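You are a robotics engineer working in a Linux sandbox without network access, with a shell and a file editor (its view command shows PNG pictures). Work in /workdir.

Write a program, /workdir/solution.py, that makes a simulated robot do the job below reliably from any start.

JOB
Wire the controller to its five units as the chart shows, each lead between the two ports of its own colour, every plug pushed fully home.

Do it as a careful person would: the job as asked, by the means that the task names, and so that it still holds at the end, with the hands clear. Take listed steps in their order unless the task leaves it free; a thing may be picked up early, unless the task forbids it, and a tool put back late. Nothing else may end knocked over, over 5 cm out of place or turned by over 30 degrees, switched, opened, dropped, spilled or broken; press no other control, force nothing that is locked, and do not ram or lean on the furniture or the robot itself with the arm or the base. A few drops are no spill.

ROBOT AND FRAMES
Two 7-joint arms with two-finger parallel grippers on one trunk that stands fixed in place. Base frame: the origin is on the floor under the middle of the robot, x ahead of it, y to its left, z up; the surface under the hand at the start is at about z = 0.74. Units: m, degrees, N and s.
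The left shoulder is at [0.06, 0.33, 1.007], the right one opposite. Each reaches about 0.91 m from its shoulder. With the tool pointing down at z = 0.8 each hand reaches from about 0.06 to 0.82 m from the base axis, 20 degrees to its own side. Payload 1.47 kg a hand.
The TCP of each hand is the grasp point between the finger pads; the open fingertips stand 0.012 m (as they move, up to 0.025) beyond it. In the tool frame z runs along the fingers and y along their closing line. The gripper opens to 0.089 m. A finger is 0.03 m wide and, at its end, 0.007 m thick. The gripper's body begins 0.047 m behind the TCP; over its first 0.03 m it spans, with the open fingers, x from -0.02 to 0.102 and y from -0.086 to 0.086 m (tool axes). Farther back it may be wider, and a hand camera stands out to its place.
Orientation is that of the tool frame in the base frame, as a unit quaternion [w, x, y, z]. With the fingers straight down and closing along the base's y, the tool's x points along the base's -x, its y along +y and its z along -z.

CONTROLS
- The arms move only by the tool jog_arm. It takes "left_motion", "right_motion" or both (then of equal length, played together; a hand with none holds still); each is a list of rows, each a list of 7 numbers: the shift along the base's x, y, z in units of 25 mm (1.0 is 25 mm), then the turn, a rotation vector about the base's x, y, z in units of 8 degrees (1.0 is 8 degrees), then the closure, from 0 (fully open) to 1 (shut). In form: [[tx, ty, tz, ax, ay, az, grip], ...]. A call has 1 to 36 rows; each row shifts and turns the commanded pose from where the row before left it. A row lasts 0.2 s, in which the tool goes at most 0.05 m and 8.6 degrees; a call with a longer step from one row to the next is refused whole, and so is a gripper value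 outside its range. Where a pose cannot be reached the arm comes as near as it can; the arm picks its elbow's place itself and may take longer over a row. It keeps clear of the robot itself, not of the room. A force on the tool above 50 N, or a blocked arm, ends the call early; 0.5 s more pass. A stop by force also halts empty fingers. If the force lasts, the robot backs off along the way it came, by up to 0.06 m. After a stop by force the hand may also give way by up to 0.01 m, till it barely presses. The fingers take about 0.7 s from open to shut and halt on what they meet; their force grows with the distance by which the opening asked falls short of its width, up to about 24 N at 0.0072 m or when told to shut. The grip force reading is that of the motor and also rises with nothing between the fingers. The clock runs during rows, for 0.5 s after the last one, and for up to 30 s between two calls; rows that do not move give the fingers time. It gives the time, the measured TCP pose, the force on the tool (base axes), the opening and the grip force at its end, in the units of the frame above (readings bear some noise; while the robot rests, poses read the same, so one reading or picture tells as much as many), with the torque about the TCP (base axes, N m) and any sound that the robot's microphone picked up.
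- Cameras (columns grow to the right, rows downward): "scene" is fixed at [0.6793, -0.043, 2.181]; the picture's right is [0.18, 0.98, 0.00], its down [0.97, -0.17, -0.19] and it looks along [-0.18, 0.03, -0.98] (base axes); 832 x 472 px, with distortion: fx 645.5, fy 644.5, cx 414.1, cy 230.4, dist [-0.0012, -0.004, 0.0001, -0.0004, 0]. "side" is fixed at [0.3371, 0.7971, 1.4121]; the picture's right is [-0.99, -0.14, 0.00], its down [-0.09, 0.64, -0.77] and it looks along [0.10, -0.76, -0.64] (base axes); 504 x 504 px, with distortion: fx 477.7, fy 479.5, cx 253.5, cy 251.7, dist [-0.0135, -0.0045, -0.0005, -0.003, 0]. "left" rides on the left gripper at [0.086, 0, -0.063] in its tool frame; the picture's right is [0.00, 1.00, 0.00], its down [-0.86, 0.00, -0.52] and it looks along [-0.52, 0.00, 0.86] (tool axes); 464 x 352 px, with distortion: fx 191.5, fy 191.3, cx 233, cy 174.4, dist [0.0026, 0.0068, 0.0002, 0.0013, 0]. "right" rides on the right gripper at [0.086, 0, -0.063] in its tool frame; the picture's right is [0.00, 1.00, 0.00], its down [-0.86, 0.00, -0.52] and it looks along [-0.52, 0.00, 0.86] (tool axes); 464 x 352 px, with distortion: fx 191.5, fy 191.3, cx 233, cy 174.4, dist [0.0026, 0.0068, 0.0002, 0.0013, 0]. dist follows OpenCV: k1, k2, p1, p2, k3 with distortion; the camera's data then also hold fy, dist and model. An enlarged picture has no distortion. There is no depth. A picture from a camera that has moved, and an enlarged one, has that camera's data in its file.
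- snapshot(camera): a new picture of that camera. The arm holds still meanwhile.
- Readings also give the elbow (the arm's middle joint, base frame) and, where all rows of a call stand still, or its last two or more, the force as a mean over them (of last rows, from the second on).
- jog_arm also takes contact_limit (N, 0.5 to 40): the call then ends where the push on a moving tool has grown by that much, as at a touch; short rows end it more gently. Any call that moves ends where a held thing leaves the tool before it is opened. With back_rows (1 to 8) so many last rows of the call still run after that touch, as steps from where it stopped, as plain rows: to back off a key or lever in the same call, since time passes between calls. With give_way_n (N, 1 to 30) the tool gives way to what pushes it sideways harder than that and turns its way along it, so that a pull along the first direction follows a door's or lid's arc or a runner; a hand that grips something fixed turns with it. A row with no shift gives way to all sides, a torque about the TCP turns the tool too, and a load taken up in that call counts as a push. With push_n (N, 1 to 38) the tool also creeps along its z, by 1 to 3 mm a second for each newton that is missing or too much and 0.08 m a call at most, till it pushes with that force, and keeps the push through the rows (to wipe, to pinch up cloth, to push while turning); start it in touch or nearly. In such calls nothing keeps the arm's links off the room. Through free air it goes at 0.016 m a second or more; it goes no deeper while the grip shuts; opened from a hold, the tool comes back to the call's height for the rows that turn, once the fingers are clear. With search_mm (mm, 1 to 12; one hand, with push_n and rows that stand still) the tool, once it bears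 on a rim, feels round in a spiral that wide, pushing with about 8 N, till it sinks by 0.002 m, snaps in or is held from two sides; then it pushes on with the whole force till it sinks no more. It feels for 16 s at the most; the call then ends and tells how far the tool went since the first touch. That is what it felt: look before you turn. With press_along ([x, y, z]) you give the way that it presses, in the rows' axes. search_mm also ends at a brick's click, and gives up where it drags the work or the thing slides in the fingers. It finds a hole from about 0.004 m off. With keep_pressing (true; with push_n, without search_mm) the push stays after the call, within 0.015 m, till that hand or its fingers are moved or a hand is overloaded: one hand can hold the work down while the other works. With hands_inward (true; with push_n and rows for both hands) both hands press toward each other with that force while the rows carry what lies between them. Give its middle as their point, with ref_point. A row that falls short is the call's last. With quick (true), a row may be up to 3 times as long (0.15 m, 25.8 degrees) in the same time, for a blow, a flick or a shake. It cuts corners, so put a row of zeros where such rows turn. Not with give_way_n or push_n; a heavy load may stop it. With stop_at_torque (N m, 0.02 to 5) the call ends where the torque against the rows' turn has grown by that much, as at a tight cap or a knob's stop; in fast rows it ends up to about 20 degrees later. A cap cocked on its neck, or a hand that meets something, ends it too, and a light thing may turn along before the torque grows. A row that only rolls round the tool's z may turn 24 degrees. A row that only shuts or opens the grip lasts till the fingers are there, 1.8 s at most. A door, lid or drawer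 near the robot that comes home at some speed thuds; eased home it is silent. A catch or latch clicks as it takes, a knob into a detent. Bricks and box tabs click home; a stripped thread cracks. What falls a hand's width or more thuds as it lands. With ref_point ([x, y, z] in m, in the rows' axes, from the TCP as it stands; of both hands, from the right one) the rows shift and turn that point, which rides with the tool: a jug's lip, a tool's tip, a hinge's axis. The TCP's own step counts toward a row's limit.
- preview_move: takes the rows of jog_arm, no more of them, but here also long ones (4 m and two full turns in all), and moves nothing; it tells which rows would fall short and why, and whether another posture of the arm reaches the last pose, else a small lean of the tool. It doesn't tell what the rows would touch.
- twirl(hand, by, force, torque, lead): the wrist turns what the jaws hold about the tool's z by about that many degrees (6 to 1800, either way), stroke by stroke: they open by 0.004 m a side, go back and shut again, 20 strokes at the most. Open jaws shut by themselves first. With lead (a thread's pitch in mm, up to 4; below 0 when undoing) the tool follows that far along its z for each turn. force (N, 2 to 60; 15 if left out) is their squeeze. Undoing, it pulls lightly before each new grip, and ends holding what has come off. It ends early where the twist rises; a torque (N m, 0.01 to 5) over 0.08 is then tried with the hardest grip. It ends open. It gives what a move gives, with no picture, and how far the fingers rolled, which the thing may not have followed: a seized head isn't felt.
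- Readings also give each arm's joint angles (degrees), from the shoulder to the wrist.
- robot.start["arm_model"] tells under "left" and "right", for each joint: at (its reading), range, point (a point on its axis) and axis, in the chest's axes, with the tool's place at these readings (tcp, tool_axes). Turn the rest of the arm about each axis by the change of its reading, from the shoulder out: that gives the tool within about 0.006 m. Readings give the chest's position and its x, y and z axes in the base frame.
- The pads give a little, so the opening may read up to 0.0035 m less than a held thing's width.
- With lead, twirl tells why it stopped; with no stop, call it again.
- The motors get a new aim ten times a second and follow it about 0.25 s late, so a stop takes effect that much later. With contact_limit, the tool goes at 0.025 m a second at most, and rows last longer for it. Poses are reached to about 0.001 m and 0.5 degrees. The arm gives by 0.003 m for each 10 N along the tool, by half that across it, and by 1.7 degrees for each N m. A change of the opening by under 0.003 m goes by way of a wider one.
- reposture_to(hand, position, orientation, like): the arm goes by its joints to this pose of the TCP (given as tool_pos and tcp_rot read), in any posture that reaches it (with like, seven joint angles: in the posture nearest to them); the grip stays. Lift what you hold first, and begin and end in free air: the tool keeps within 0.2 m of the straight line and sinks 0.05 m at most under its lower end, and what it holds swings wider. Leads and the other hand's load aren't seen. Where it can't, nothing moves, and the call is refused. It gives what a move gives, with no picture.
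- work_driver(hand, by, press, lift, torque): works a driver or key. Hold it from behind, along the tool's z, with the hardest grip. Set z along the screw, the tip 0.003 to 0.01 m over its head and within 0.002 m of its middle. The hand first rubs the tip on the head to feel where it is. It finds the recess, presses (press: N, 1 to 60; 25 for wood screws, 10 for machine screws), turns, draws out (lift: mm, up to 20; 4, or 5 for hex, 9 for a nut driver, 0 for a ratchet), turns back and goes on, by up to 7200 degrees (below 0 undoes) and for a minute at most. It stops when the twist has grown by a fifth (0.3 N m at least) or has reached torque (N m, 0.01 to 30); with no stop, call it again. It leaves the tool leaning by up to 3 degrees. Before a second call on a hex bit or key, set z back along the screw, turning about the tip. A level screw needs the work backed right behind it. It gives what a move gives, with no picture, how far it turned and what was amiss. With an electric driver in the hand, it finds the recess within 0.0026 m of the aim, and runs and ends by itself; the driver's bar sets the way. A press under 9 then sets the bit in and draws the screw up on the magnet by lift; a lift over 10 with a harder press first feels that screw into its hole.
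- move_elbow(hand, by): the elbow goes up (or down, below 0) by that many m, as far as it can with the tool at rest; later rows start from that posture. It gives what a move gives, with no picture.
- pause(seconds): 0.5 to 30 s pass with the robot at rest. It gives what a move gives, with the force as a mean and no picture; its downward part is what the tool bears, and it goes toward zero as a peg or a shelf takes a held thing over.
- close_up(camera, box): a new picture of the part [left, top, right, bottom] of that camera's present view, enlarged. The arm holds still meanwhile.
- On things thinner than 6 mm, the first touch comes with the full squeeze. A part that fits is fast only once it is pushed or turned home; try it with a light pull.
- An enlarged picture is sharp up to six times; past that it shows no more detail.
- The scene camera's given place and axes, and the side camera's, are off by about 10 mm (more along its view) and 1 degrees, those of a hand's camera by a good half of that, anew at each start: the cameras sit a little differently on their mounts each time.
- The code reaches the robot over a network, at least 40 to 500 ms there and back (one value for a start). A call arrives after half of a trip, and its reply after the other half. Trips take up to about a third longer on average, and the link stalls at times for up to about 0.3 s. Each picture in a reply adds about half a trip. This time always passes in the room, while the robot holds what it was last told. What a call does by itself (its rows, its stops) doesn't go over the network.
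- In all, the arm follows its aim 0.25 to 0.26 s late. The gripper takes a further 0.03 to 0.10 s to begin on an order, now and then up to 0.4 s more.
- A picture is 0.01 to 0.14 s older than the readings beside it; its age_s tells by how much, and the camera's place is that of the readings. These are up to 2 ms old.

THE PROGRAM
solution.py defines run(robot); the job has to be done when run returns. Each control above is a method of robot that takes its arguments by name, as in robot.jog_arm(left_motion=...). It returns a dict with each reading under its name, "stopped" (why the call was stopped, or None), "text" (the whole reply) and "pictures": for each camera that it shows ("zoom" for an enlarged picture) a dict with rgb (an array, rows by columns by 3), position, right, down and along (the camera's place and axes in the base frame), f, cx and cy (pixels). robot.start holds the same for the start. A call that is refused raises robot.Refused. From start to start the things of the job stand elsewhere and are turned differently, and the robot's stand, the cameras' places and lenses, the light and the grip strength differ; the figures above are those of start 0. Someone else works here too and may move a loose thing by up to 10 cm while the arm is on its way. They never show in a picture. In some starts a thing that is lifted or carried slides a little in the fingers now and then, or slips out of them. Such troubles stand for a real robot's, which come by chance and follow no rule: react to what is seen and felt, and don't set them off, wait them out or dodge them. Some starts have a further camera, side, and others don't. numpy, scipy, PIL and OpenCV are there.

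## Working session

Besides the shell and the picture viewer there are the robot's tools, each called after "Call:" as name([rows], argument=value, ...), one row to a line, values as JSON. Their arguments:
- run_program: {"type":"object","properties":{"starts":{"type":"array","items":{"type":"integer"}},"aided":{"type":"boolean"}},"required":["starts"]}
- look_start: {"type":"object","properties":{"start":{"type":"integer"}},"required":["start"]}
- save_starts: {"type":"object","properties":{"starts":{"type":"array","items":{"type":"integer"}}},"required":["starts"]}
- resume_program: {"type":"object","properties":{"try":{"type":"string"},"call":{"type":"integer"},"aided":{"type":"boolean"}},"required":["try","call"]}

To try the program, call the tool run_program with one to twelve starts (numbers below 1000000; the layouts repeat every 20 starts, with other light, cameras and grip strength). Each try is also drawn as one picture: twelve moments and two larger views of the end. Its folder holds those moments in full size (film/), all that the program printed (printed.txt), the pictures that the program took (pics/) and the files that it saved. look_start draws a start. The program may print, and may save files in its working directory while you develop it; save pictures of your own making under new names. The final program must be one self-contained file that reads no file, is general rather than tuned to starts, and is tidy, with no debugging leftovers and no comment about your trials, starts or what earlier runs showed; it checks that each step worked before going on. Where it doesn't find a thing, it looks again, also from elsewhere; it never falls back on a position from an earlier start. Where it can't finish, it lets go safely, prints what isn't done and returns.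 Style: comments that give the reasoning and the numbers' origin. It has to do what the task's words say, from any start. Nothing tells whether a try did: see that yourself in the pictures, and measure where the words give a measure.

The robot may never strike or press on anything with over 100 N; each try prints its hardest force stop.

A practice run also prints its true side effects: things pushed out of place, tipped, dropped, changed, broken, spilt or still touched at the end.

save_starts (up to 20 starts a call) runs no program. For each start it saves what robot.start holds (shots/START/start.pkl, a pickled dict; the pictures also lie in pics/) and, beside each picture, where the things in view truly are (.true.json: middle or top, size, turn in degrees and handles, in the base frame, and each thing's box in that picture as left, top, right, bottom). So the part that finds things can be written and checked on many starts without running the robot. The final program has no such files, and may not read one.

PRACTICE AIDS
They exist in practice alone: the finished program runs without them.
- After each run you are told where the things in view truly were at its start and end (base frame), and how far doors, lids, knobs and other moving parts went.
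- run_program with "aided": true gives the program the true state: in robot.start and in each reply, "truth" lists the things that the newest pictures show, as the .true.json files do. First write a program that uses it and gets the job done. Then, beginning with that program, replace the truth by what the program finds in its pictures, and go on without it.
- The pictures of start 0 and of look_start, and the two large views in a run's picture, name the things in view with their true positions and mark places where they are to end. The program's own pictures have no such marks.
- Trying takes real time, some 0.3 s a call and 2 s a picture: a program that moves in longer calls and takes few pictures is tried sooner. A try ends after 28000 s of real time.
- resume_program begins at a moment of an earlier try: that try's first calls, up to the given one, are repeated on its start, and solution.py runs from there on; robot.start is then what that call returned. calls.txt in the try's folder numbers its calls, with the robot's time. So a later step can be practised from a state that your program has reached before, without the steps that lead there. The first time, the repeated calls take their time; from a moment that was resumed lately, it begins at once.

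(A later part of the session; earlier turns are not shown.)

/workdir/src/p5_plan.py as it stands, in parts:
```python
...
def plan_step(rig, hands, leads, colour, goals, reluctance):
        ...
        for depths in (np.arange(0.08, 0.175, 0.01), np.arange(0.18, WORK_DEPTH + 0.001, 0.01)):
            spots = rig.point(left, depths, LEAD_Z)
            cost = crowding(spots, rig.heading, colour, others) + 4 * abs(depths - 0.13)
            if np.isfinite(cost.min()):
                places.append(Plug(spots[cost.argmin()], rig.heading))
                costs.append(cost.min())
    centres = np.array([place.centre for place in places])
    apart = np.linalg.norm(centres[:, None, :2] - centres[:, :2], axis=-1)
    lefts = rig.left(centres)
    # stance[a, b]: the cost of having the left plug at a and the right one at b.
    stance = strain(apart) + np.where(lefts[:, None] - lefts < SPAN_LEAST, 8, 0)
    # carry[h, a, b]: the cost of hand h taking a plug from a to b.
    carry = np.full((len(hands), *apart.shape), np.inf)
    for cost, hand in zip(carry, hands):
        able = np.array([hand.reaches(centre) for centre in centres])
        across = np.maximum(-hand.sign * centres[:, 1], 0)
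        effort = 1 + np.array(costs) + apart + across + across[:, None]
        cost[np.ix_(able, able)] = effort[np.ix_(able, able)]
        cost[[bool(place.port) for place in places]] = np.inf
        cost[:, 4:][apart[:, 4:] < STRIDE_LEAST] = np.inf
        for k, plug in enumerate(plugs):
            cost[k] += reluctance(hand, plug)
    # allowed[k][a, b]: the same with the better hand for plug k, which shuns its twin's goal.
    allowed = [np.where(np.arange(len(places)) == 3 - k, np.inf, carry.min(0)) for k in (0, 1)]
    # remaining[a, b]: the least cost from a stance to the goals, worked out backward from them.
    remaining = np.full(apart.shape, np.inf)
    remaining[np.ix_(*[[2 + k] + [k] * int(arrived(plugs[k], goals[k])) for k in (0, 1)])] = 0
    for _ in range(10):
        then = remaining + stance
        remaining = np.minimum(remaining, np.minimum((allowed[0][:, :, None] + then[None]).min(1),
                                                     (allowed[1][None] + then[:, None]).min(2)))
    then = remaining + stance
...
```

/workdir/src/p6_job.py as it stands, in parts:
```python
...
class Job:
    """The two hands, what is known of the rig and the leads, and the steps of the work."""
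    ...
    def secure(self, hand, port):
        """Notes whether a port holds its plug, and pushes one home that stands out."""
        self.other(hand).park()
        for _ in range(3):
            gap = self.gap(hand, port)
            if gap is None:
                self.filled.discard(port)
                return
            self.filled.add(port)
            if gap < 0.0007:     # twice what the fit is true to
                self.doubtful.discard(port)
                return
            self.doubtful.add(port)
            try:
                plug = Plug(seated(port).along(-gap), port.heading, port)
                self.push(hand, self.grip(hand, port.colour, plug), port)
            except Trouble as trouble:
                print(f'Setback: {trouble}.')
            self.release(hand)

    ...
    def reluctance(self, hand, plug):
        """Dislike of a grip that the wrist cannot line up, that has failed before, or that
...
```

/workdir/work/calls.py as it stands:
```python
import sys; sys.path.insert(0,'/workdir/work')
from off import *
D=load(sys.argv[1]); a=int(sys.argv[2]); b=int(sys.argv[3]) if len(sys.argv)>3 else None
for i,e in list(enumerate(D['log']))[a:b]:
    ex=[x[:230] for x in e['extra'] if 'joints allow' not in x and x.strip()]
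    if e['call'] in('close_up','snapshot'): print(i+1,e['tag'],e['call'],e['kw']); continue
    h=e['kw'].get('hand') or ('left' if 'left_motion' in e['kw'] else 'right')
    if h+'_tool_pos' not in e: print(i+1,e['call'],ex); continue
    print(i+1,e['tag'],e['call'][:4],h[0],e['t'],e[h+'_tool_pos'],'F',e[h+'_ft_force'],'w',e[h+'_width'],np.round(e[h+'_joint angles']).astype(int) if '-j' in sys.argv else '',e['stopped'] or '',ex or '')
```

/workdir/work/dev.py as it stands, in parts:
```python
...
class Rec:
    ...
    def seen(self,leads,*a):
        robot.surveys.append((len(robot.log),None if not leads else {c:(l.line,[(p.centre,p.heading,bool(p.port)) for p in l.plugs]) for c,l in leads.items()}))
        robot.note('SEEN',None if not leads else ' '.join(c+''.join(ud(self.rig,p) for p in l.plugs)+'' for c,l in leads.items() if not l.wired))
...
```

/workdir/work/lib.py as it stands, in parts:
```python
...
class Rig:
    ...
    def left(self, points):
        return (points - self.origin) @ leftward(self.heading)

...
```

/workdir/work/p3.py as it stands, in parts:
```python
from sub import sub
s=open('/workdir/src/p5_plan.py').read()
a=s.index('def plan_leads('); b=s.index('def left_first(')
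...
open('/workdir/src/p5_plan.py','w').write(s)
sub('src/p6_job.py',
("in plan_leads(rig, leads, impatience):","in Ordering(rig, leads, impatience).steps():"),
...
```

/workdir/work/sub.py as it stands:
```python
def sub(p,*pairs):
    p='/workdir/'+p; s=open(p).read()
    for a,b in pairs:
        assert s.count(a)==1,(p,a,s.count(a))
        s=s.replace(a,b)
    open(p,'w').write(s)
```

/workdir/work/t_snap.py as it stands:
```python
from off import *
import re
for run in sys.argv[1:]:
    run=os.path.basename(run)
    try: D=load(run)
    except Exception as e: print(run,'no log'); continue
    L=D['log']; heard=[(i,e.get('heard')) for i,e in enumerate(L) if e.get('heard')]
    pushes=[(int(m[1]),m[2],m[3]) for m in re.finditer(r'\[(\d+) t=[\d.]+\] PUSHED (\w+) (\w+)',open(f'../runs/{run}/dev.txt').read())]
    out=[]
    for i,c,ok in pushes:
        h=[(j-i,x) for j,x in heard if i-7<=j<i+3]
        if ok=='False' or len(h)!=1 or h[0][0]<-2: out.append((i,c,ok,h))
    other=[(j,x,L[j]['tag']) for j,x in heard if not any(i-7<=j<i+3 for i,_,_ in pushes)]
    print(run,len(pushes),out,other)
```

```bash
cd /workdir/work; python3 - <<'E'
from sub import sub
sub('src/p5_plan.py',
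('''        for k, plug in enumerate(plugs):
            cost[k] += reluctance(hand, plug)
''','''        for k, plug in enumerate(plugs):
            # A poor grip matters more at a port; it may pay to lay the plug down anew first.
            cost[k] += reluctance(hand, plug) * (1 + in_port)
'''),
('''        cost[[bool(place.port) for place in places]] = np.inf
''','''        cost[in_port] = np.inf
'''),
('''    lefts = rig.left(centres)
''','''    lefts, in_port = rig.left(centres), np.array([bool(place.port) for place in places])
'''))
sub('src/p6_job.py',
('''        for _ in range(3):
            gap = self.gap(hand, port)
''','''        # The fit is true to about 0.3 mm. What shows after a firm push is mostly that error.
        for tolerance in (0.0007, 0.001, 0.001):
            gap = self.gap(hand, port)
'''),
('''            if gap < 0.0007:     # twice what the fit is true to
''','''            if gap < tolerance:
'''))
E
cat > e12.py <<'E'
# stress variant: exercise the rarely used branches
_real2=run
def run(robot):
    g=globals()
    odd=int(robot.start['left_tool_pos'][0]*1e4)%2
    real_grip=Job.grip; n=[0]
    def grip(self,hand,colour,plug):
        n[0]+=1
        g['GRIP_BACKS']=(0.003,0.012,-0.007) if n[0]%3==0 else (0.012,0.003,-0.007) if n[0]%7!=2 or plug.port else (-0.007,0.003,0.012)
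        return real_grip(self,hand,colour,plug)
    Job.grip=grip
    real_gap=Job.gap; seen=set()
    def gap(self,hand,port):
        r=real_gap(self,hand,port)
        if r is not None and port not in seen and len(self.filled)==10:
            seen.add(port); return max(r,0.00075)
        return r
    Job.gap=gap
    _real2(robot)
E
cd ..; python3 work/build.py work/dev.py work/e11.py work/e12.py; rm -rf work/src_019; cp -r src work/src_019
```

```text
(no output)
```

Call:
run_program(starts=[50,52,59,46], aided=true)

```text
start 50: the program ran to its end; ended at 1645 s after 772 calls; force stops 0; side effects: none; picture: runs/019_start50/film.png
truly, at the start (base frame, m): red lead middle [0.396, 0.001, 0.743]; red plug middle [0.534, 0.052, 0.748], turned -91.0 degrees; red plug middle [0.53, -0.052, 0.748], turned -90.0 degrees; blue lead middle [0.295, -0.059, 0.742]; blue plug middle [0.435, -0.075, 0.747], turned -117.0 degrees; blue plug middle [0.381, -0.166, 0.746], turned -121.0 degrees; yellow lead middle [0.327, 0.259, 0.743]; yellow plug middle [0.458, 0.302, 0.747], turned -94.0 degrees; yellow plug middle [0.45, 0.198, 0.747], turned -94.0 degrees; green lead middle [0.396, -0.327, 0.743]; green plug middle [0.522, -0.275, 0.746], turned -90.0 degrees; green plug middle [0.522, -0.379, 0.746], turned -90.0 degrees; grey lead middle [0.405, 0.014, 0.743]; grey plug middle [0.503, 0.091, 0.746], turned -79.0 degrees; grey plug middle [0.553, -0.005, 0.746], turned -82.0 degrees
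truly, at the end (base frame, m): red lead middle [0.482, 0.151, 0.759]; red plug middle [0.606, 0.265, 0.782], turned -90.0 degrees; red plug middle [0.606, 0.036, 0.782], turned -90.0 degrees; blue lead middle [0.475, 0.073, 0.76]; blue plug middle [0.598, 0.155, 0.782], turned -90.0 degrees; blue plug middle [0.598, -0.012, 0.782], turned -90.0 degrees; yellow lead middle [0.48, -0.166, 0.759]; yellow plug middle [0.598, -0.06, 0.782], turned -90.0 degrees; yellow plug middle [0.598, -0.275, 0.782], turned -90.0 degrees; green lead middle [0.486, -0.234, 0.759]; green plug middle [0.596, -0.108, 0.782], turned -90.0 degrees; green plug middle [0.596, -0.36, 0.782], turned -90.0 degrees; grey lead middle [0.493, -0.3, 0.763]; grey plug middle [0.596, -0.156, 0.782], turned -90.0 degrees; grey plug middle [0.596, -0.445, 0.782], turned -90.0 degrees
4 All five leads are plugged in.

start 52: the program ran to its end; ended at 1854 s after 982 calls; force stops 0; side effects: none; picture: runs/019_start52/film.png
truly, at the start (base frame, m): red lead middle [0.338, 0.057, 0.743]; red plug middle [0.476, 0.105, 0.748], turned -92.0 degrees; red plug middle [0.473, 0.001, 0.748], turned -92.0 degrees; blue lead middle [0.353, -0.3, 0.743]; blue plug middle [0.477, -0.238, 0.746], turned -85.0 degrees; blue plug middle [0.485, -0.342, 0.746], turned -85.0 degrees; yellow lead middle [0.397, 0.303, 0.743]; yellow plug middle [0.533, 0.329, 0.747], turned -101.0 degrees; yellow plug middle [0.513, 0.227, 0.747], turned -101.0 degrees; green lead middle [0.254, -0.429, 0.742]; green plug middle [0.386, -0.392, 0.746], turned -96.0 degrees; green plug middle [0.374, -0.495, 0.746], turned -96.0 degrees; grey lead middle [0.346, -0.168, 0.743]; grey plug middle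 [0.457, -0.089, 0.746], turned -77.0 degrees; grey plug middle [0.481, -0.19, 0.746], turned -77.0 degrees
truly, at the end (base frame, m): red lead middle [0.432, 0.1, 0.759]; red plug middle [0.556, 0.215, 0.782], turned -90.0 degrees; red plug middle [0.556, -0.014, 0.782], turned -90.0 degrees; blue lead middle [0.425, 0.023, 0.76]; blue plug middle [0.548, 0.105, 0.781], turned -90.0 degrees; blue plug middle [0.548, -0.062, 0.782], turned -90.0 degrees; yellow lead middle [0.43, -0.217, 0.757]; yellow plug middle [0.548, -0.11, 0.782], turned -90.0 degrees; yellow plug middle [0.548, -0.325, 0.782], turned -90.0 degrees; green lead middle [0.467, -0.329, 0.769]; green plug middle [0.546, -0.158, 0.781], turned -90.0 degrees; green plug middle [0.546, -0.41, 0.782], turned -90.0 degrees; grey lead middle [0.446, -0.352, 0.763]; grey plug middle [0.546, -0.206, 0.782], turned -90.0 degrees; grey plug middle [0.546, -0.495, 0.782], turned -90.0 degrees
8 All five leads are plugged in.

start 59: the program ran to its end; ended at 1295 s after 644 calls; force stops 0; side effects: none; picture: runs/019_start59/film.png
truly, at the start (base frame, m): red lead middle [0.319, 0.153, 0.743]; red plug middle [0.464, 0.14, 0.748], turned -116.0 degrees; red plug middle [0.419, 0.047, 0.748], turned -116.0 degrees; blue lead middle [0.324, -0.123, 0.743]; blue plug middle [0.444, -0.052, 0.746], turned -81.0 degrees; blue plug middle [0.459, -0.155, 0.746], turned -81.0 degrees; yellow lead middle [0.412, 0.385, 0.743]; yellow plug middle [0.538, 0.441, 0.747], turned -89.0 degrees; yellow plug middle [0.541, 0.337, 0.747], turned -89.0 degrees; green lead middle [0.309, -0.316, 0.742]; green plug middle [0.404, -0.217, 0.746], turned -66.0 degrees; green plug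 middle [0.445, -0.313, 0.746], turned -66.0 degrees; grey lead middle [0.44, 0.092, 0.749]; grey plug middle [0.559, 0.142, 0.746], turned -86.0 degrees; grey plug middle [0.566, 0.038, 0.746], turned -86.0 degrees
truly, at the end (base frame, m): red lead middle [0.482, 0.25, 0.759]; red plug middle [0.606, 0.365, 0.782], turned -90.0 degrees; red plug middle [0.606, 0.136, 0.782], turned -90.0 degrees; blue lead middle [0.475, 0.17, 0.76]; blue plug middle [0.598, 0.255, 0.781], turned -90.0 degrees; blue plug middle [0.598, 0.088, 0.782], turned -90.0 degrees; yellow lead middle [0.482, -0.055, 0.763]; yellow plug middle [0.598, 0.04, 0.782], turned -90.0 degrees; yellow plug middle [0.598, -0.175, 0.782], turned -90.0 degrees; green lead middle [0.486, -0.134, 0.758]; green plug middle [0.596, -0.008, 0.782], turned -90.0 degrees; green plug middle [0.596, -0.26, 0.782], turned -90.0 degrees; grey lead middle [0.494, -0.197, 0.764]; grey plug middle [0.596, -0.056, 0.782], turned -90.0 degrees; grey plug middle [0.596, -0.345, 0.782], turned -90.0 degrees
1 All five leads are plugged in.

start 46: the program ran to its end; ended at 1428 s after 781 calls; force stops 0; side effects: none; picture: runs/019_start46/film.png
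truly, at the start (base frame, m): red lead middle [0.388, 0.156, 0.743]; red plug middle [0.521, 0.209, 0.748], turned -90.0 degrees; red plug middle [0.528, 0.108, 0.748], turned -90.0 degrees; blue lead middle [0.332, -0.153, 0.743]; blue plug middle [0.469, -0.128, 0.746], turned -102.0 degrees; blue plug middle [0.448, -0.23, 0.746], turned -102.0 degrees; yellow lead middle [0.367, 0.298, 0.743]; yellow plug middle [0.503, 0.353, 0.747], turned -80.0 degrees; yellow plug middle [0.488, 0.252, 0.747], turned -88.0 degrees; green lead middle [0.311, -0.325, 0.742]; green plug middle [0.434, -0.266, 0.746], turned -87.0 degrees; green plug middle [0.44, -0.369, 0.746], turned -87.0 degrees; grey lead middle [0.39, -0.061, 0.743]; grey plug middle [0.477, 0.022, 0.746], turned -56.0 degrees; grey plug middle [0.536, -0.065, 0.746], turned -56.0 degrees; wiring chart middle [0.87, -0.051, 0.873], turned -91.0 degrees
truly, at the end (base frame, m): red lead middle [0.482, 0.202, 0.759]; red plug middle [0.606, 0.315, 0.782], turned -90.0 degrees; red plug middle [0.606, 0.086, 0.782], turned -90.0 degrees; blue lead middle [0.475, 0.123, 0.76]; blue plug middle [0.598, 0.205, 0.782], turned -90.0 degrees; blue plug middle [0.598, 0.038, 0.782], turned -90.0 degrees; yellow lead middle [0.48, -0.117, 0.76]; yellow plug middle [0.598, -0.01, 0.782], turned -90.0 degrees; yellow plug middle [0.598, -0.225, 0.782], turned -90.0 degrees; green lead middle [0.486, -0.184, 0.759]; green plug middle [0.596, -0.058, 0.782], turned -90.0 degrees; green plug middle [0.596, -0.31, 0.782], turned -90.0 degrees; grey lead middle [0.495, -0.242, 0.763]; grey plug middle [0.596, -0.106, 0.782], turned -90.0 degrees; grey plug middle [0.596, -0.395, 0.782], turned -90.0 degrees
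3 All five leads are plugged in.
```

```bash
cd /workdir
for d in runs/019_*; do echo == $d steps $(grep -c STEP $d/dev.txt); grep -E "TROUBLE|REFUSED|PUSHED \w+ False" $d/dev.txt | grep -v "in take\|in wire" | cut -c1-200; grep GAP $d/dev.txt | tail -20 | awk '{printf "%s ",$5}'; echo; done; cd work; python3 t_snap.py ../runs/019_* | cut -c1-900
```

```text
== runs/019_start46 steps 25
[253 t=463.8] PUSHED grey False [-1.5  0.4 -0. ] [-2.7 -2.7  1. ] [None, None]
[382 t=714.5] TROUBLE in plug_in the yellow plug sits too badly in the fingers
[549 t=1030.2] TROUBLE in plug_in the blue plug sits too badly in the fingers
[624 t=1169.8] PUSHED blue False [-12.5  -0.7  -0.2] [-0.8  0.8  0.4] [None, None]
0.75 0.07 0.75 0.04 0.75 0.22 0.75 0.3 0.75 0.21 0.75 0.36 0.75 -0.04 0.75 0.16 0.75 0.06 0.75 0.41 
== runs/019_start50 steps 26
[96 t=187.5] TROUBLE in plug_in the green plug sits too badly in the fingers
[253 t=534.0] TROUBLE in carry the right hand was stopped: stopped in row 1 (right hand): the held thing left the tool; the commanded pose is now the measured one
[253 t=534.0] TROUBLE in plug_in the right hand was stopped: stopped in row 1 (right hand): the held thing left the tool; the commanded pose is now the measured one
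[560 t=1212.7] TROUBLE in plug_in the blue plug sits too badly in the fingers
0.75 0.24 0.75 0.28 0.75 0.62 0.75 -0.09 0.75 0.24 0.75 0.63 0.75 0.05 0.75 0.34 0.75 0.57 0.75 -0.03 
== runs/019_start52 steps 33
[148 t=280.6] PUSHED red False [-1.1  0.2 -0.6] [ 0.7  0.6 -0.1] [None, None]
[161 t=302.3] PUSHED red False [-1.3  0.  -0. ] [-3.3  0.5  0.1] [None, None]
[667 t=1276.7] PUSHED green False [-7.6 -0.6  2. ] [-2.6 -0.6  3.1] [None, None]
[728 t=1390.0] TROUBLE in examine the grey plug does not sit between the fingers
[728 t=1390.0] TROUBLE in grip the grey plug does not sit between the fingers
[746 t=1424.3] TROUBLE in examine the grey plug does not sit between the fingers
[746 t=1424.3] TROUBLE in grip the grey plug does not sit between the fingers
[761 t=1455.1] TROUBLE in examine the grey plug does not sit between the fingers
[761 t=1455.1] TROUBLE in grip the grey plug does not sit between the fingers
[776 t=1485.4] TROUBLE in examine the grey plug does not sit between the fingers
[776 t=1485.4] TROUBLE in grip the grey plug does not sit between the fingers
[792 t=1516.1] TROUBLE in examine the grey plug does not sit between the fingers
[792 t=1516.1] TROUBLE in grip the grey plug does not sit between the fingers
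[809 t=1546.3] TROUBLE in grip the hand could not get down to the grey plug
[824 t=1572.6] TROUBLE in grip the hand could not get down to the grey plug
[875 t=1669.7] PUSHED grey False [-2.   0.8 -0.2] [-0.2 -0.2 -0.8] [None, None]
[897 t=1707.3] PUSHED grey False [-1.   0.2  0.2] [-0.7  0.3 -0.8] [None, None]
0.02 1.16 0.61 0.38 0.4 0.53 0.97 0.46 0.75 0.27 0.75 0.44 0.75 0.51 0.75 0.49 0.75 0.73 0.75 0.18 
== runs/019_start59 steps 19
0.75 0.31 0.75 0.44 0.75 0.37 0.75 0.26 0.75 0.33 0.75 0.32 0.75 0.14 0.75 0.51 0.75 0.39 0.75 0.12 
019_start46 22 [(253, 'grey', 'False', []), (624, 'blue', 'False', []), (632, 'blue', 'True', [(-3, 'snap')]), (649, 'grey', 'True', []), (662, 'green', 'True', []), (676, 'yellow', 'True', []), (691, 'grey', 'True', []), (706, 'green', 'True', []), (719, 'yellow', 'True', []), (732, 'blue', 'True', []), (747, 'red', 'True', []), (761, 'blue', 'True', []), (774, 'red', 'True', [])] []
019_start50 20 [(649, 'grey', 'True', []), (661, 'green', 'True', []), (674, 'yellow', 'True', []), (686, 'grey', 'True', []), (700, 'green', 'True', []), (714, 'yellow', 'True', []), (726, 'blue', 'True', []), (739, 'red', 'True', []), (753, 'blue', 'True', []), (765, 'red', 'True', [])] []
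019_start52 28 [(148, 'red', 'False', []), (161, 'red', 'False', []), (570, 'grey', 'True', [(-6, 'pop'), (-2, 'snap')]), (586, 'grey', 'True', []), (599, 'green', 'True', []), (611, 'yellow', 'True', []), (626, 'grey', 'True', []), (667, 'green', 'False', [(-6, 'pop')]), (674, 'green', 'True', [(-3, 'snap')]), (699, 'green', 'True', []), (875, 'grey', 'False', []), (897, 'grey', 'False', []), (910, 'green', 'True', []), (923, 'yellow', 'True', []), (935, 'blue', 'True', []), (949, 'red', 'True', []), (963, 'blue', 'True', []), (975, 'red', 'True', [])] []
019_start59 20 [(524, 'grey', 'True', []), (536, 'green', 'True', []), (548, 'yellow', 'True', []), (560, 'grey', 'True', []), (573, 'green', 'True', []), (587, 'yellow', 'True', []), (599, 'blue', 'True', []), (611, 'red', 'True', []), (624, 'blue', 'True', []), (637, 'red', 'True', [])] []
```

View /workdir/runs/019_start52/film.png

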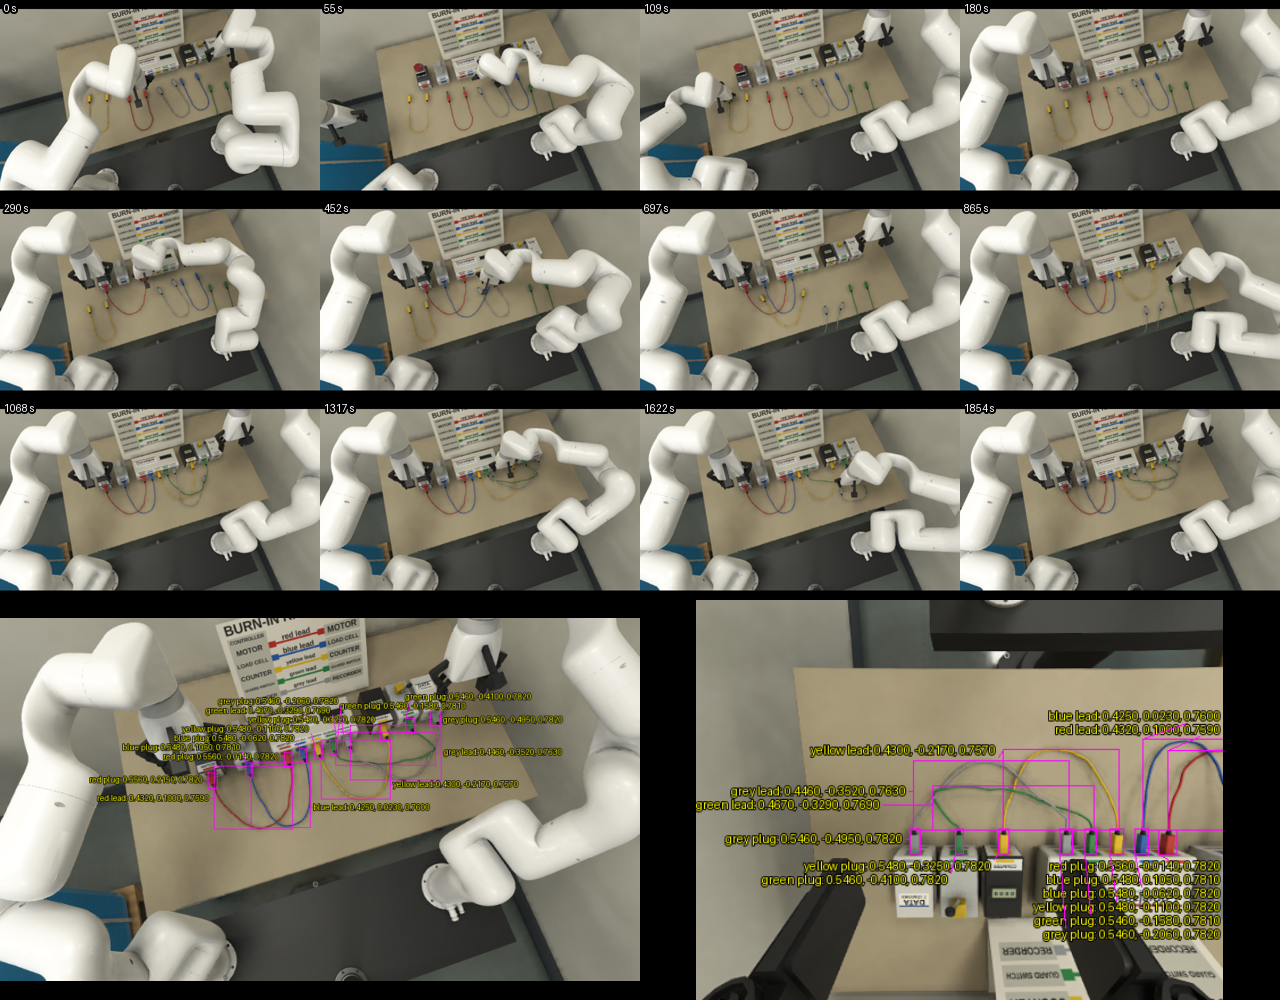

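```bash
cd /workdir; awk -F'[][ ]' '$2>=505 && $2<=900' runs/019_start52/dev.txt | grep -v "TROUBLE in take\|TROUBLE in grip the grey\|PLAN\|COVERS" | cut -c1-150;  cd work; python3 calls.py 019_start52 556 572 | cut -c1-150;  python3 calls.py 019_start52 652 668 | cut -c1-150
```

```text
[505 t=977.7] PUSHED green True [ 0.8 -0.3 -0. ] [-0.8 -0.3 -0.7] ['snap', None]
[508 t=980.8] GAP green -0.12 0.54
[513 t=988.8] SEEN grey(-0.089,0.270,-10)(-0.182,0.278,-32)
[513 t=988.8] STEP grey ('right', '(-0.089,0.270,-10)', '(-0.333,0.130,-10)')
[521 t=1005.5] HOLD grey [ 9.6  0.  21.2] [-3.3 12. ] 0.018 [0.38 0.45]
[532 t=1026.1] SEEN grey(-0.331,0.128,-10)(-0.265,0.182,72)
[532 t=1026.1] STEP grey ('right', '(-0.331,0.128,-10)', '(-0.096,0.019,0P)')
[540 t=1043.2] HOLD grey [-3.4  0.1 24.5] [-1.3  0.2] 0.0166 [0.45 0.48]
[544 t=1052.0] HOLD grey [-3.3 -0.5 24.3] [-1.4  0.7] 0.0166 [0.49 0.51]
[547 t=1060.4] PUSHED grey True [ 0.6 -0.1 -0.2] [-0.8  0.  -0.2] ['snap', None]
[550 t=1063.5] GAP grey 0.19 0.46
[555 t=1071.3] SEEN grey(-0.096,0.019,0P)(-0.266,0.113,-30)
[555 t=1071.3] STEP grey ('right', '(-0.266,0.113,-30)', '(-0.385,0.018,-0P)')
[563 t=1088.5] HOLD grey [-10.4   0.2  24.2] [-0.4 -0.4] 0.0174 [0.29 0.3 ]
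[567 t=1097.0] HOLD grey [-10.7  -0.2  23.9] [ 0.1 -0.4] 0.0169 [0.52 0.53]
[570 t=1105.6] PUSHED grey True [-0.3 -0.  -0.1] [-2.3  1.9 -0.3] ['snap', None]
[573 t=1108.8] GAP grey 0.4 0.45
[578 t=1117.8] GAP grey 0.75 0.42
[584 t=1128.8] HOLD grey [-12.1  -0.1  24.7] [-0.3  0.2] 0.017 [0.52 0.54]
[586 t=1134.2] PUSHED grey True [ 0.3 -0.1 -0.7] [-0.2 -1.1 -0.1] [None, None]
[589 t=1137.3] GAP grey 0.22 0.44
[591 t=1140.5] GAP green 2.85 0.52
[597 t=1151.0] HOLD green [-2.9 -0.3 24.4] [0.1 0.1] 0.0129 [0.59 0.59]
[599 t=1156.5] PUSHED green True [-0.1 -0.1 -0.4] [-1.7 -0.3  3.2] [None, None]
[602 t=1159.6] GAP green 0.23 0.55
[604 t=1162.9] GAP yellow 0.75 0.61
[609 t=1171.7] HOLD yellow [-12.5  -0.3  22.3] [0.4 0.2] 0.0162 [0.6 0.6]
[611 t=1177.4] PUSHED yellow True [-0.5 -0.3 -0.7] [-1.2 -0.1  0.3] [None, None]
[614 t=1180.5] GAP yellow 0.64 0.61
[616 t=1183.7] GAP grey 0.76 0.42
[624 t=1197.0] HOLD grey [-12.2   0.   23.5] [-1.3  0.1] 0.017 [0.51 0.56]
[626 t=1202.9] PUSHED grey True [1.5 0.2 0.3] [-3.6  0.5 -0.6] [None, None]
[629 t=1206.1] GAP grey 0.02 0.43
[633 t=1212.1] GAP green None 0.07
[635 t=1215.0] GAP yellow 0.37 0.62
[637 t=1218.2] GAP blue 0.37 0.55
[639 t=1221.3] GAP red 0.47 0.53
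[642 t=1229.5] GAP blue 0.27 0.52
[644 t=1232.7] GAP red -0.04 0.51
[651 t=1244.1] SEEN green(-0.300,0.018,-0P)(-0.105,0.075,71)
[651 t=1244.1] STEP green ('right', '(-0.105,0.075,71)', '(-0.048,0.019,0P)')
[661 t=1263.4] HOLD green [-9.8 -1.7 21.4] [12.4 12.9] 0.0132 [0.3  0.35]
[665 t=1271.1] HOLD green [-3.8 -0.6 20.7] [-3.4  2.2] 0.0132 [0.27 0.44]
[667 t=1276.7] PUSHED green False [-7.6 -0.6  2. ] [-2.6 -0.6  3.1] [None, None]
[669 t=1278.4] HOLD green [-4.9 -0.1 22.8] [-4.5 -0.9] 0.0128 [0.43 0.49]
[674 t=1292.1] PUSHED green True [2.3 0.9 2.2] [-3.2  0.  -0.2] [None, None]
[677 t=1295.2] GAP green 0.59 0.53
[682 t=1304.2] GAP grey 0.48 0.44
[684 t=1307.4] GAP green 0.05 0.54
[686 t=1310.4] GAP yellow 0.66 0.61
[690 t=1317.1] GAP grey None 0.15
[692 t=1320.4] GAP green 1.11 0.52
[697 t=1329.8] HOLD green [-12.4  -0.6  24. ] [ 0.2 -0.5] 0.0131 [0.58 0.58]
[699 t=1335.3] PUSHED green True [-0.4 -0.2 -0.4] [-0.9 -0.8 -0.2] [None, None]
[702 t=1338.5] GAP green 0.43 0.56
[704 t=1341.7] GAP yellow 0.32 0.61
[706 t=1344.8] GAP blue 0.45 0.55
[708 t=1348.1] GAP red 0.54 0.53
[711 t=1356.8] GAP blue 0.28 0.52
[713 t=1360.3] GAP red 0.02 0.5
[720 t=1371.5] SEEN grey(-0.385,0.018,-0P)(-0.090,0.026,160)
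[720 t=1371.5] STEP grey ('right', '(-0.090,0.026,160)', '(-0.220,0.180,13)')
[728 t=1390.0] TROUBLE in examine the grey plug does not sit between the fingers
[736 t=1403.0] SEEN grey(-0.385,0.018,-0P)(-0.093,0.027,171)
[736 t=1403.0] STEP grey ('right', '(-0.093,0.027,171)', '(-0.220,0.180,13)')
[746 t=1424.3] TROUBLE in examine the grey plug does not sit between the fingers
[754 t=1437.3] SEEN grey(-0.385,0.018,-0P)(-0.102,0.028,172)
[754 t=1437.3] STEP grey ('right', '(-0.102,0.028,172)', '(-0.220,0.180,13)')
[761 t=1455.1] TROUBLE in examine the grey plug does not sit between the fingers
[769 t=1468.1] SEEN grey(-0.385,0.018,-0P)(-0.110,0.028,175)
[769 t=1468.1] STEP grey ('right', '(-0.110,0.028,175)', '(-0.220,0.180,13)')
[776 t=1485.4] TROUBLE in examine the grey plug does not sit between the fingers
[784 t=1497.7] SEEN grey(-0.385,0.018,-0P)(-0.114,0.028,177)
[784 t=1497.7] STEP grey ('right', '(-0.114,0.028,177)', '(-0.220,0.180,13)')
[792 t=1516.1] TROUBLE in examine the grey plug does not sit between the fingers
[800 t=1528.2] SEEN grey(-0.385,0.018,-0P)(-0.115,0.032,-16)
[800 t=1528.2] STEP grey ('right', '(-0.115,0.032,-16)', '(-0.220,0.180,13)')
[809 t=1546.3] TROUBLE in grip the hand could not get down to the grey plug
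[815 t=1555.4] SEEN grey(-0.385,0.018,-0P)(-0.115,0.032,-16)
[815 t=1555.4] STEP grey ('right', '(-0.115,0.032,-16)', '(-0.220,0.180,13)')
[824 t=1572.6] TROUBLE in grip the hand could not get down to the grey plug
[830 t=1581.9] SEEN grey(-0.385,0.018,-0P)(-0.115,0.031,-16)
[830 t=1581.9] STEP grey ('right', '(-0.115,0.031,-16)', '(-0.220,0.180,13)')
[837 t=1597.1] HOLD grey [ 3.1 -0.3 17.8] [-19.9   9.2] 0.0174 [0.17 0.48]
[848 t=1617.2] SEEN grey(-0.385,0.018,-0P)(-0.219,0.181,-11)
[848 t=1617.2] STEP grey ('right', '(-0.219,0.181,-11)', '(-0.096,0.019,0P)')
[856 t=1633.7] HOLD grey [-11.6  -0.   23.4] [ 0.7 -0.2] 0.0171 [0.45 0.46]
[860 t=1642.0] HOLD grey [-10.7  -0.   25.2] [-0.1  1. ] 0.0167 [0.38 0.5 ]
[864 t=1651.1] PUSHED grey True [-0.9  0.4 -0.4] [-0.3 -0.9 -1. ] ['snap', None]
[867 t=1654.2] GAP grey 1.16 0.45
[873 t=1664.6] HOLD grey [-10.7   0.1  24.2] [0.5 0.5] 0.0173 [0.55 0.56]
[875 t=1669.7] PUSHED grey False [-2.   0.8 -0.2] [-0.2 -0.2 -0.8] [None, None]
[878 t=1672.8] GAP grey 0.61 0.46
[883 t=1681.7] GAP grey 0.38 0.42
[885 t=1684.6] GAP green 0.4 0.55
[887 t=1687.7] GAP yellow 0.53 0.58
[889 t=1690.8] GAP grey 0.97 0.46
[895 t=1701.6] HOLD grey [-2.8 -0.1 24.4] [ 0.7 -0. ] 0.017 [0.48 0.5 ]
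[897 t=1707.3] PUSHED grey False [-1.   0.2  0.2] [-0.7  0.3 -0.8] [None, None]
[900 t=1710.4] GAP grey 0.46 0.47
557 take close_up {'camera': 'right', 'box': [150, 83, 309, 204]}
558 grip jog_ r 1079.5 [0.4532, -0.3756, 0.8689] F [-0.3, 0.6, -0.1] w 0.0288   
559 grip jog_ r 1083.6 [0.4425, -0.3695, 0.7916] F [-0.1, 0.2, 1.5] w 0.0288   
560 grip jog_ r 1085.8 [0.4421, -0.3712, 0.7711] F [0.1, 0.9, -0.4] w 0.0288   
561 grip jog_ r 1087.0 [0.4424, -0.3712, 0.7701] F [-0.3, 0.9, 0.5] w 0.0288   
562 grip jog_ r 1088.5 [0.4425, -0.3714, 0.7703] F [-0.6, -0.3, 0.0] w 0.0174   
563 examine close_up {'camera': 'right', 'box': [159, 173, 308, 286]}
564 carry jog_ r 1092.6 [0.4428, -0.3695, 0.8534] F [0.6, 0.0, -0.1] w 0.0174   
565 carry jog_ r 1095.4 [0.5137, -0.4934, 0.8533] F [-1.7, 5.5, -3.0] w 0.0169   ['heard: pop']
566 carry jog_ r 1097.0 [0.5165, -0.4972, 0.8083] F [-0.8, 2.9, 0.3] w 0.0169   
567 examine close_up {'camera': 'right', 'box': [159, 171, 309, 284]}
568 plug_in jog_ r 1100.5 [0.5214, -0.4953, 0.8062] F [-0.8, 2.8, 0.3] w 0.0169   
569 push jog_ r 1103.6 [0.5355, -0.4951, 0.806] F [-2.1, 3.4, 0.6] w 0.0173  stopped in row 12 (right hand): the force on the tool changed by as much 
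570 push jog_ r 1105.6 [0.5357, -0.495, 0.8058] F [-2.3, 1.9, -0.3] w 0.0173  stopped in row 6 (right hand): the force on the tool changed by as much 
571 release jog_ r 1107.0 [0.5362, -0.4964, 0.8068] F [-0.3, 0.3, 0.5] w 0.0293   
572 release jog_ r 1108.8 [0.537, -0.4957, 0.8697] F [0.7, 0.0, 0.1] w 0.0293   
653 take close_up {'camera': 'right', 'box': [151, 82, 312, 204]}
654 grip jog_ r 1252.0 [0.4892, -0.2145, 0.8726] F [0.6, 0.9, 0.0] w 0.0378   
655 grip jog_ r 1256.1 [0.4898, -0.2161, 0.7915] F [0.1, 0.2, -1.0] w 0.0378   
656 grip jog_ r 1258.3 [0.4907, -0.2138, 0.7706] F [0.2, 0.0, -0.2] w 0.0378   
657 grip jog_ r 1259.5 [0.4893, -0.2151, 0.771] F [0.2, 0.8, -0.6] w 0.0378   
658 grip jog_ r 1260.6 [0.4887, -0.2158, 0.7694] F [0.8, 0.1, -0.1] w 0.0378   
659 grip jog_ r 1261.8 [0.4892, -0.2146, 0.7705] F [0.0, 0.2, -0.7] w 0.0378   
660 grip jog_ r 1263.4 [0.4894, -0.2147, 0.7704] F [0.1, -0.3, 0.1] w 0.0132   
661 examine close_up {'camera': 'right', 'box': [156, 160, 312, 279]}
662 carry jog_ r 1267.2 [0.4902, -0.2145, 0.8547] F [-0.2, 0.0, -0.3] w 0.0132   ['heard: pop']
663 carry jog_ r 1269.5 [0.5198, -0.1514, 0.8537] F [-0.4, -1.1, -0.7] w 0.0132   
664 carry jog_ r 1271.1 [0.52, -0.1512, 0.8039] F [-0.1, -0.6, 0.1] w 0.0132   
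665 examine close_up {'camera': 'right', 'box': [149, 171, 313, 295]}
666 plug_in jog_ r 1274.2 [0.5269, -0.1571, 0.8027] F [0.7, -0.5, -0.4] w 0.0132   
667 push jog_ r 1276.7 [0.5339, -0.1572, 0.8044] F [-2.6, -0.6, 3.1] w 0.0128  stopped in row 9 (right hand): the force on the tool changed by as much
668 plug_in jog_ r 1278.4 [0.5198, -0.157, 0.8032] F [0.5, -0.4, -1.2] w 0.0128   
```

```bash
cd /workdir; ls; ls src work; wc -l src/*.py; cat work/build.py
```

```text
pics
runs
shots
solution.py
src
start0
work
src:
p0_head.py
p1_view.py
p2_hand.py
p3_ports.py
p4_leads.py
p5_plan.py
p6_job.py

work:
ba1.py
base.py
build.py
calls.py
col.py
dev.py
e1.py
e10.py
e11.py
e12.py
e2.py
e3.py
e4.py
e5.py
e6.py
e7.py
e8.py
e9.py
fit.py
ik.py
lib.py
m.png
mkresume.py
mont.py
off.py
p1.py
p2.py
p3.py
pics.py
rect.py
replay.py
resume.py
scenes0.png
scenes1.png
scenes2.png
scenes3.png
scenes4.png
src_012
src_014
src_016
src_017
src_018
src_019
sub.py
summ.py
t_24.py
t_cock.py
t_first.py
t_fit.py
t_fit2.py
t_fit3.py
t_fit4.py
t_fit5.py
t_geo.py
t_hook.py
t_ih.py
t_j4.py
t_jump.py
t_leads.py
t_pick.py
t_plan.py
t_post.py
t_prof.py
t_search.py
t_slip.py
t_snap.py
t_tip.py
  106 src/p0_head.py
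   54 src/p1_view.py
  171 src/p2_hand.py
  249 src/p3_ports.py
  344 src/p4_leads.py
  301 src/p5_plan.py
  415 src/p6_job.py
 1640 total
import sys,glob
src=''.join(open(f).read() for f in sorted(glob.glob('/workdir/src/p*.py')))
open('/workdir/work/lib.py','w').write(src)
extra=''.join('\n'+open(f).read() for f in sys.argv[1:])
open('/workdir/solution.py','w').write(src.rstrip('\n')+'\n'+extra)
compile(open('/workdir/solution.py').read(),'solution.py','exec')
```

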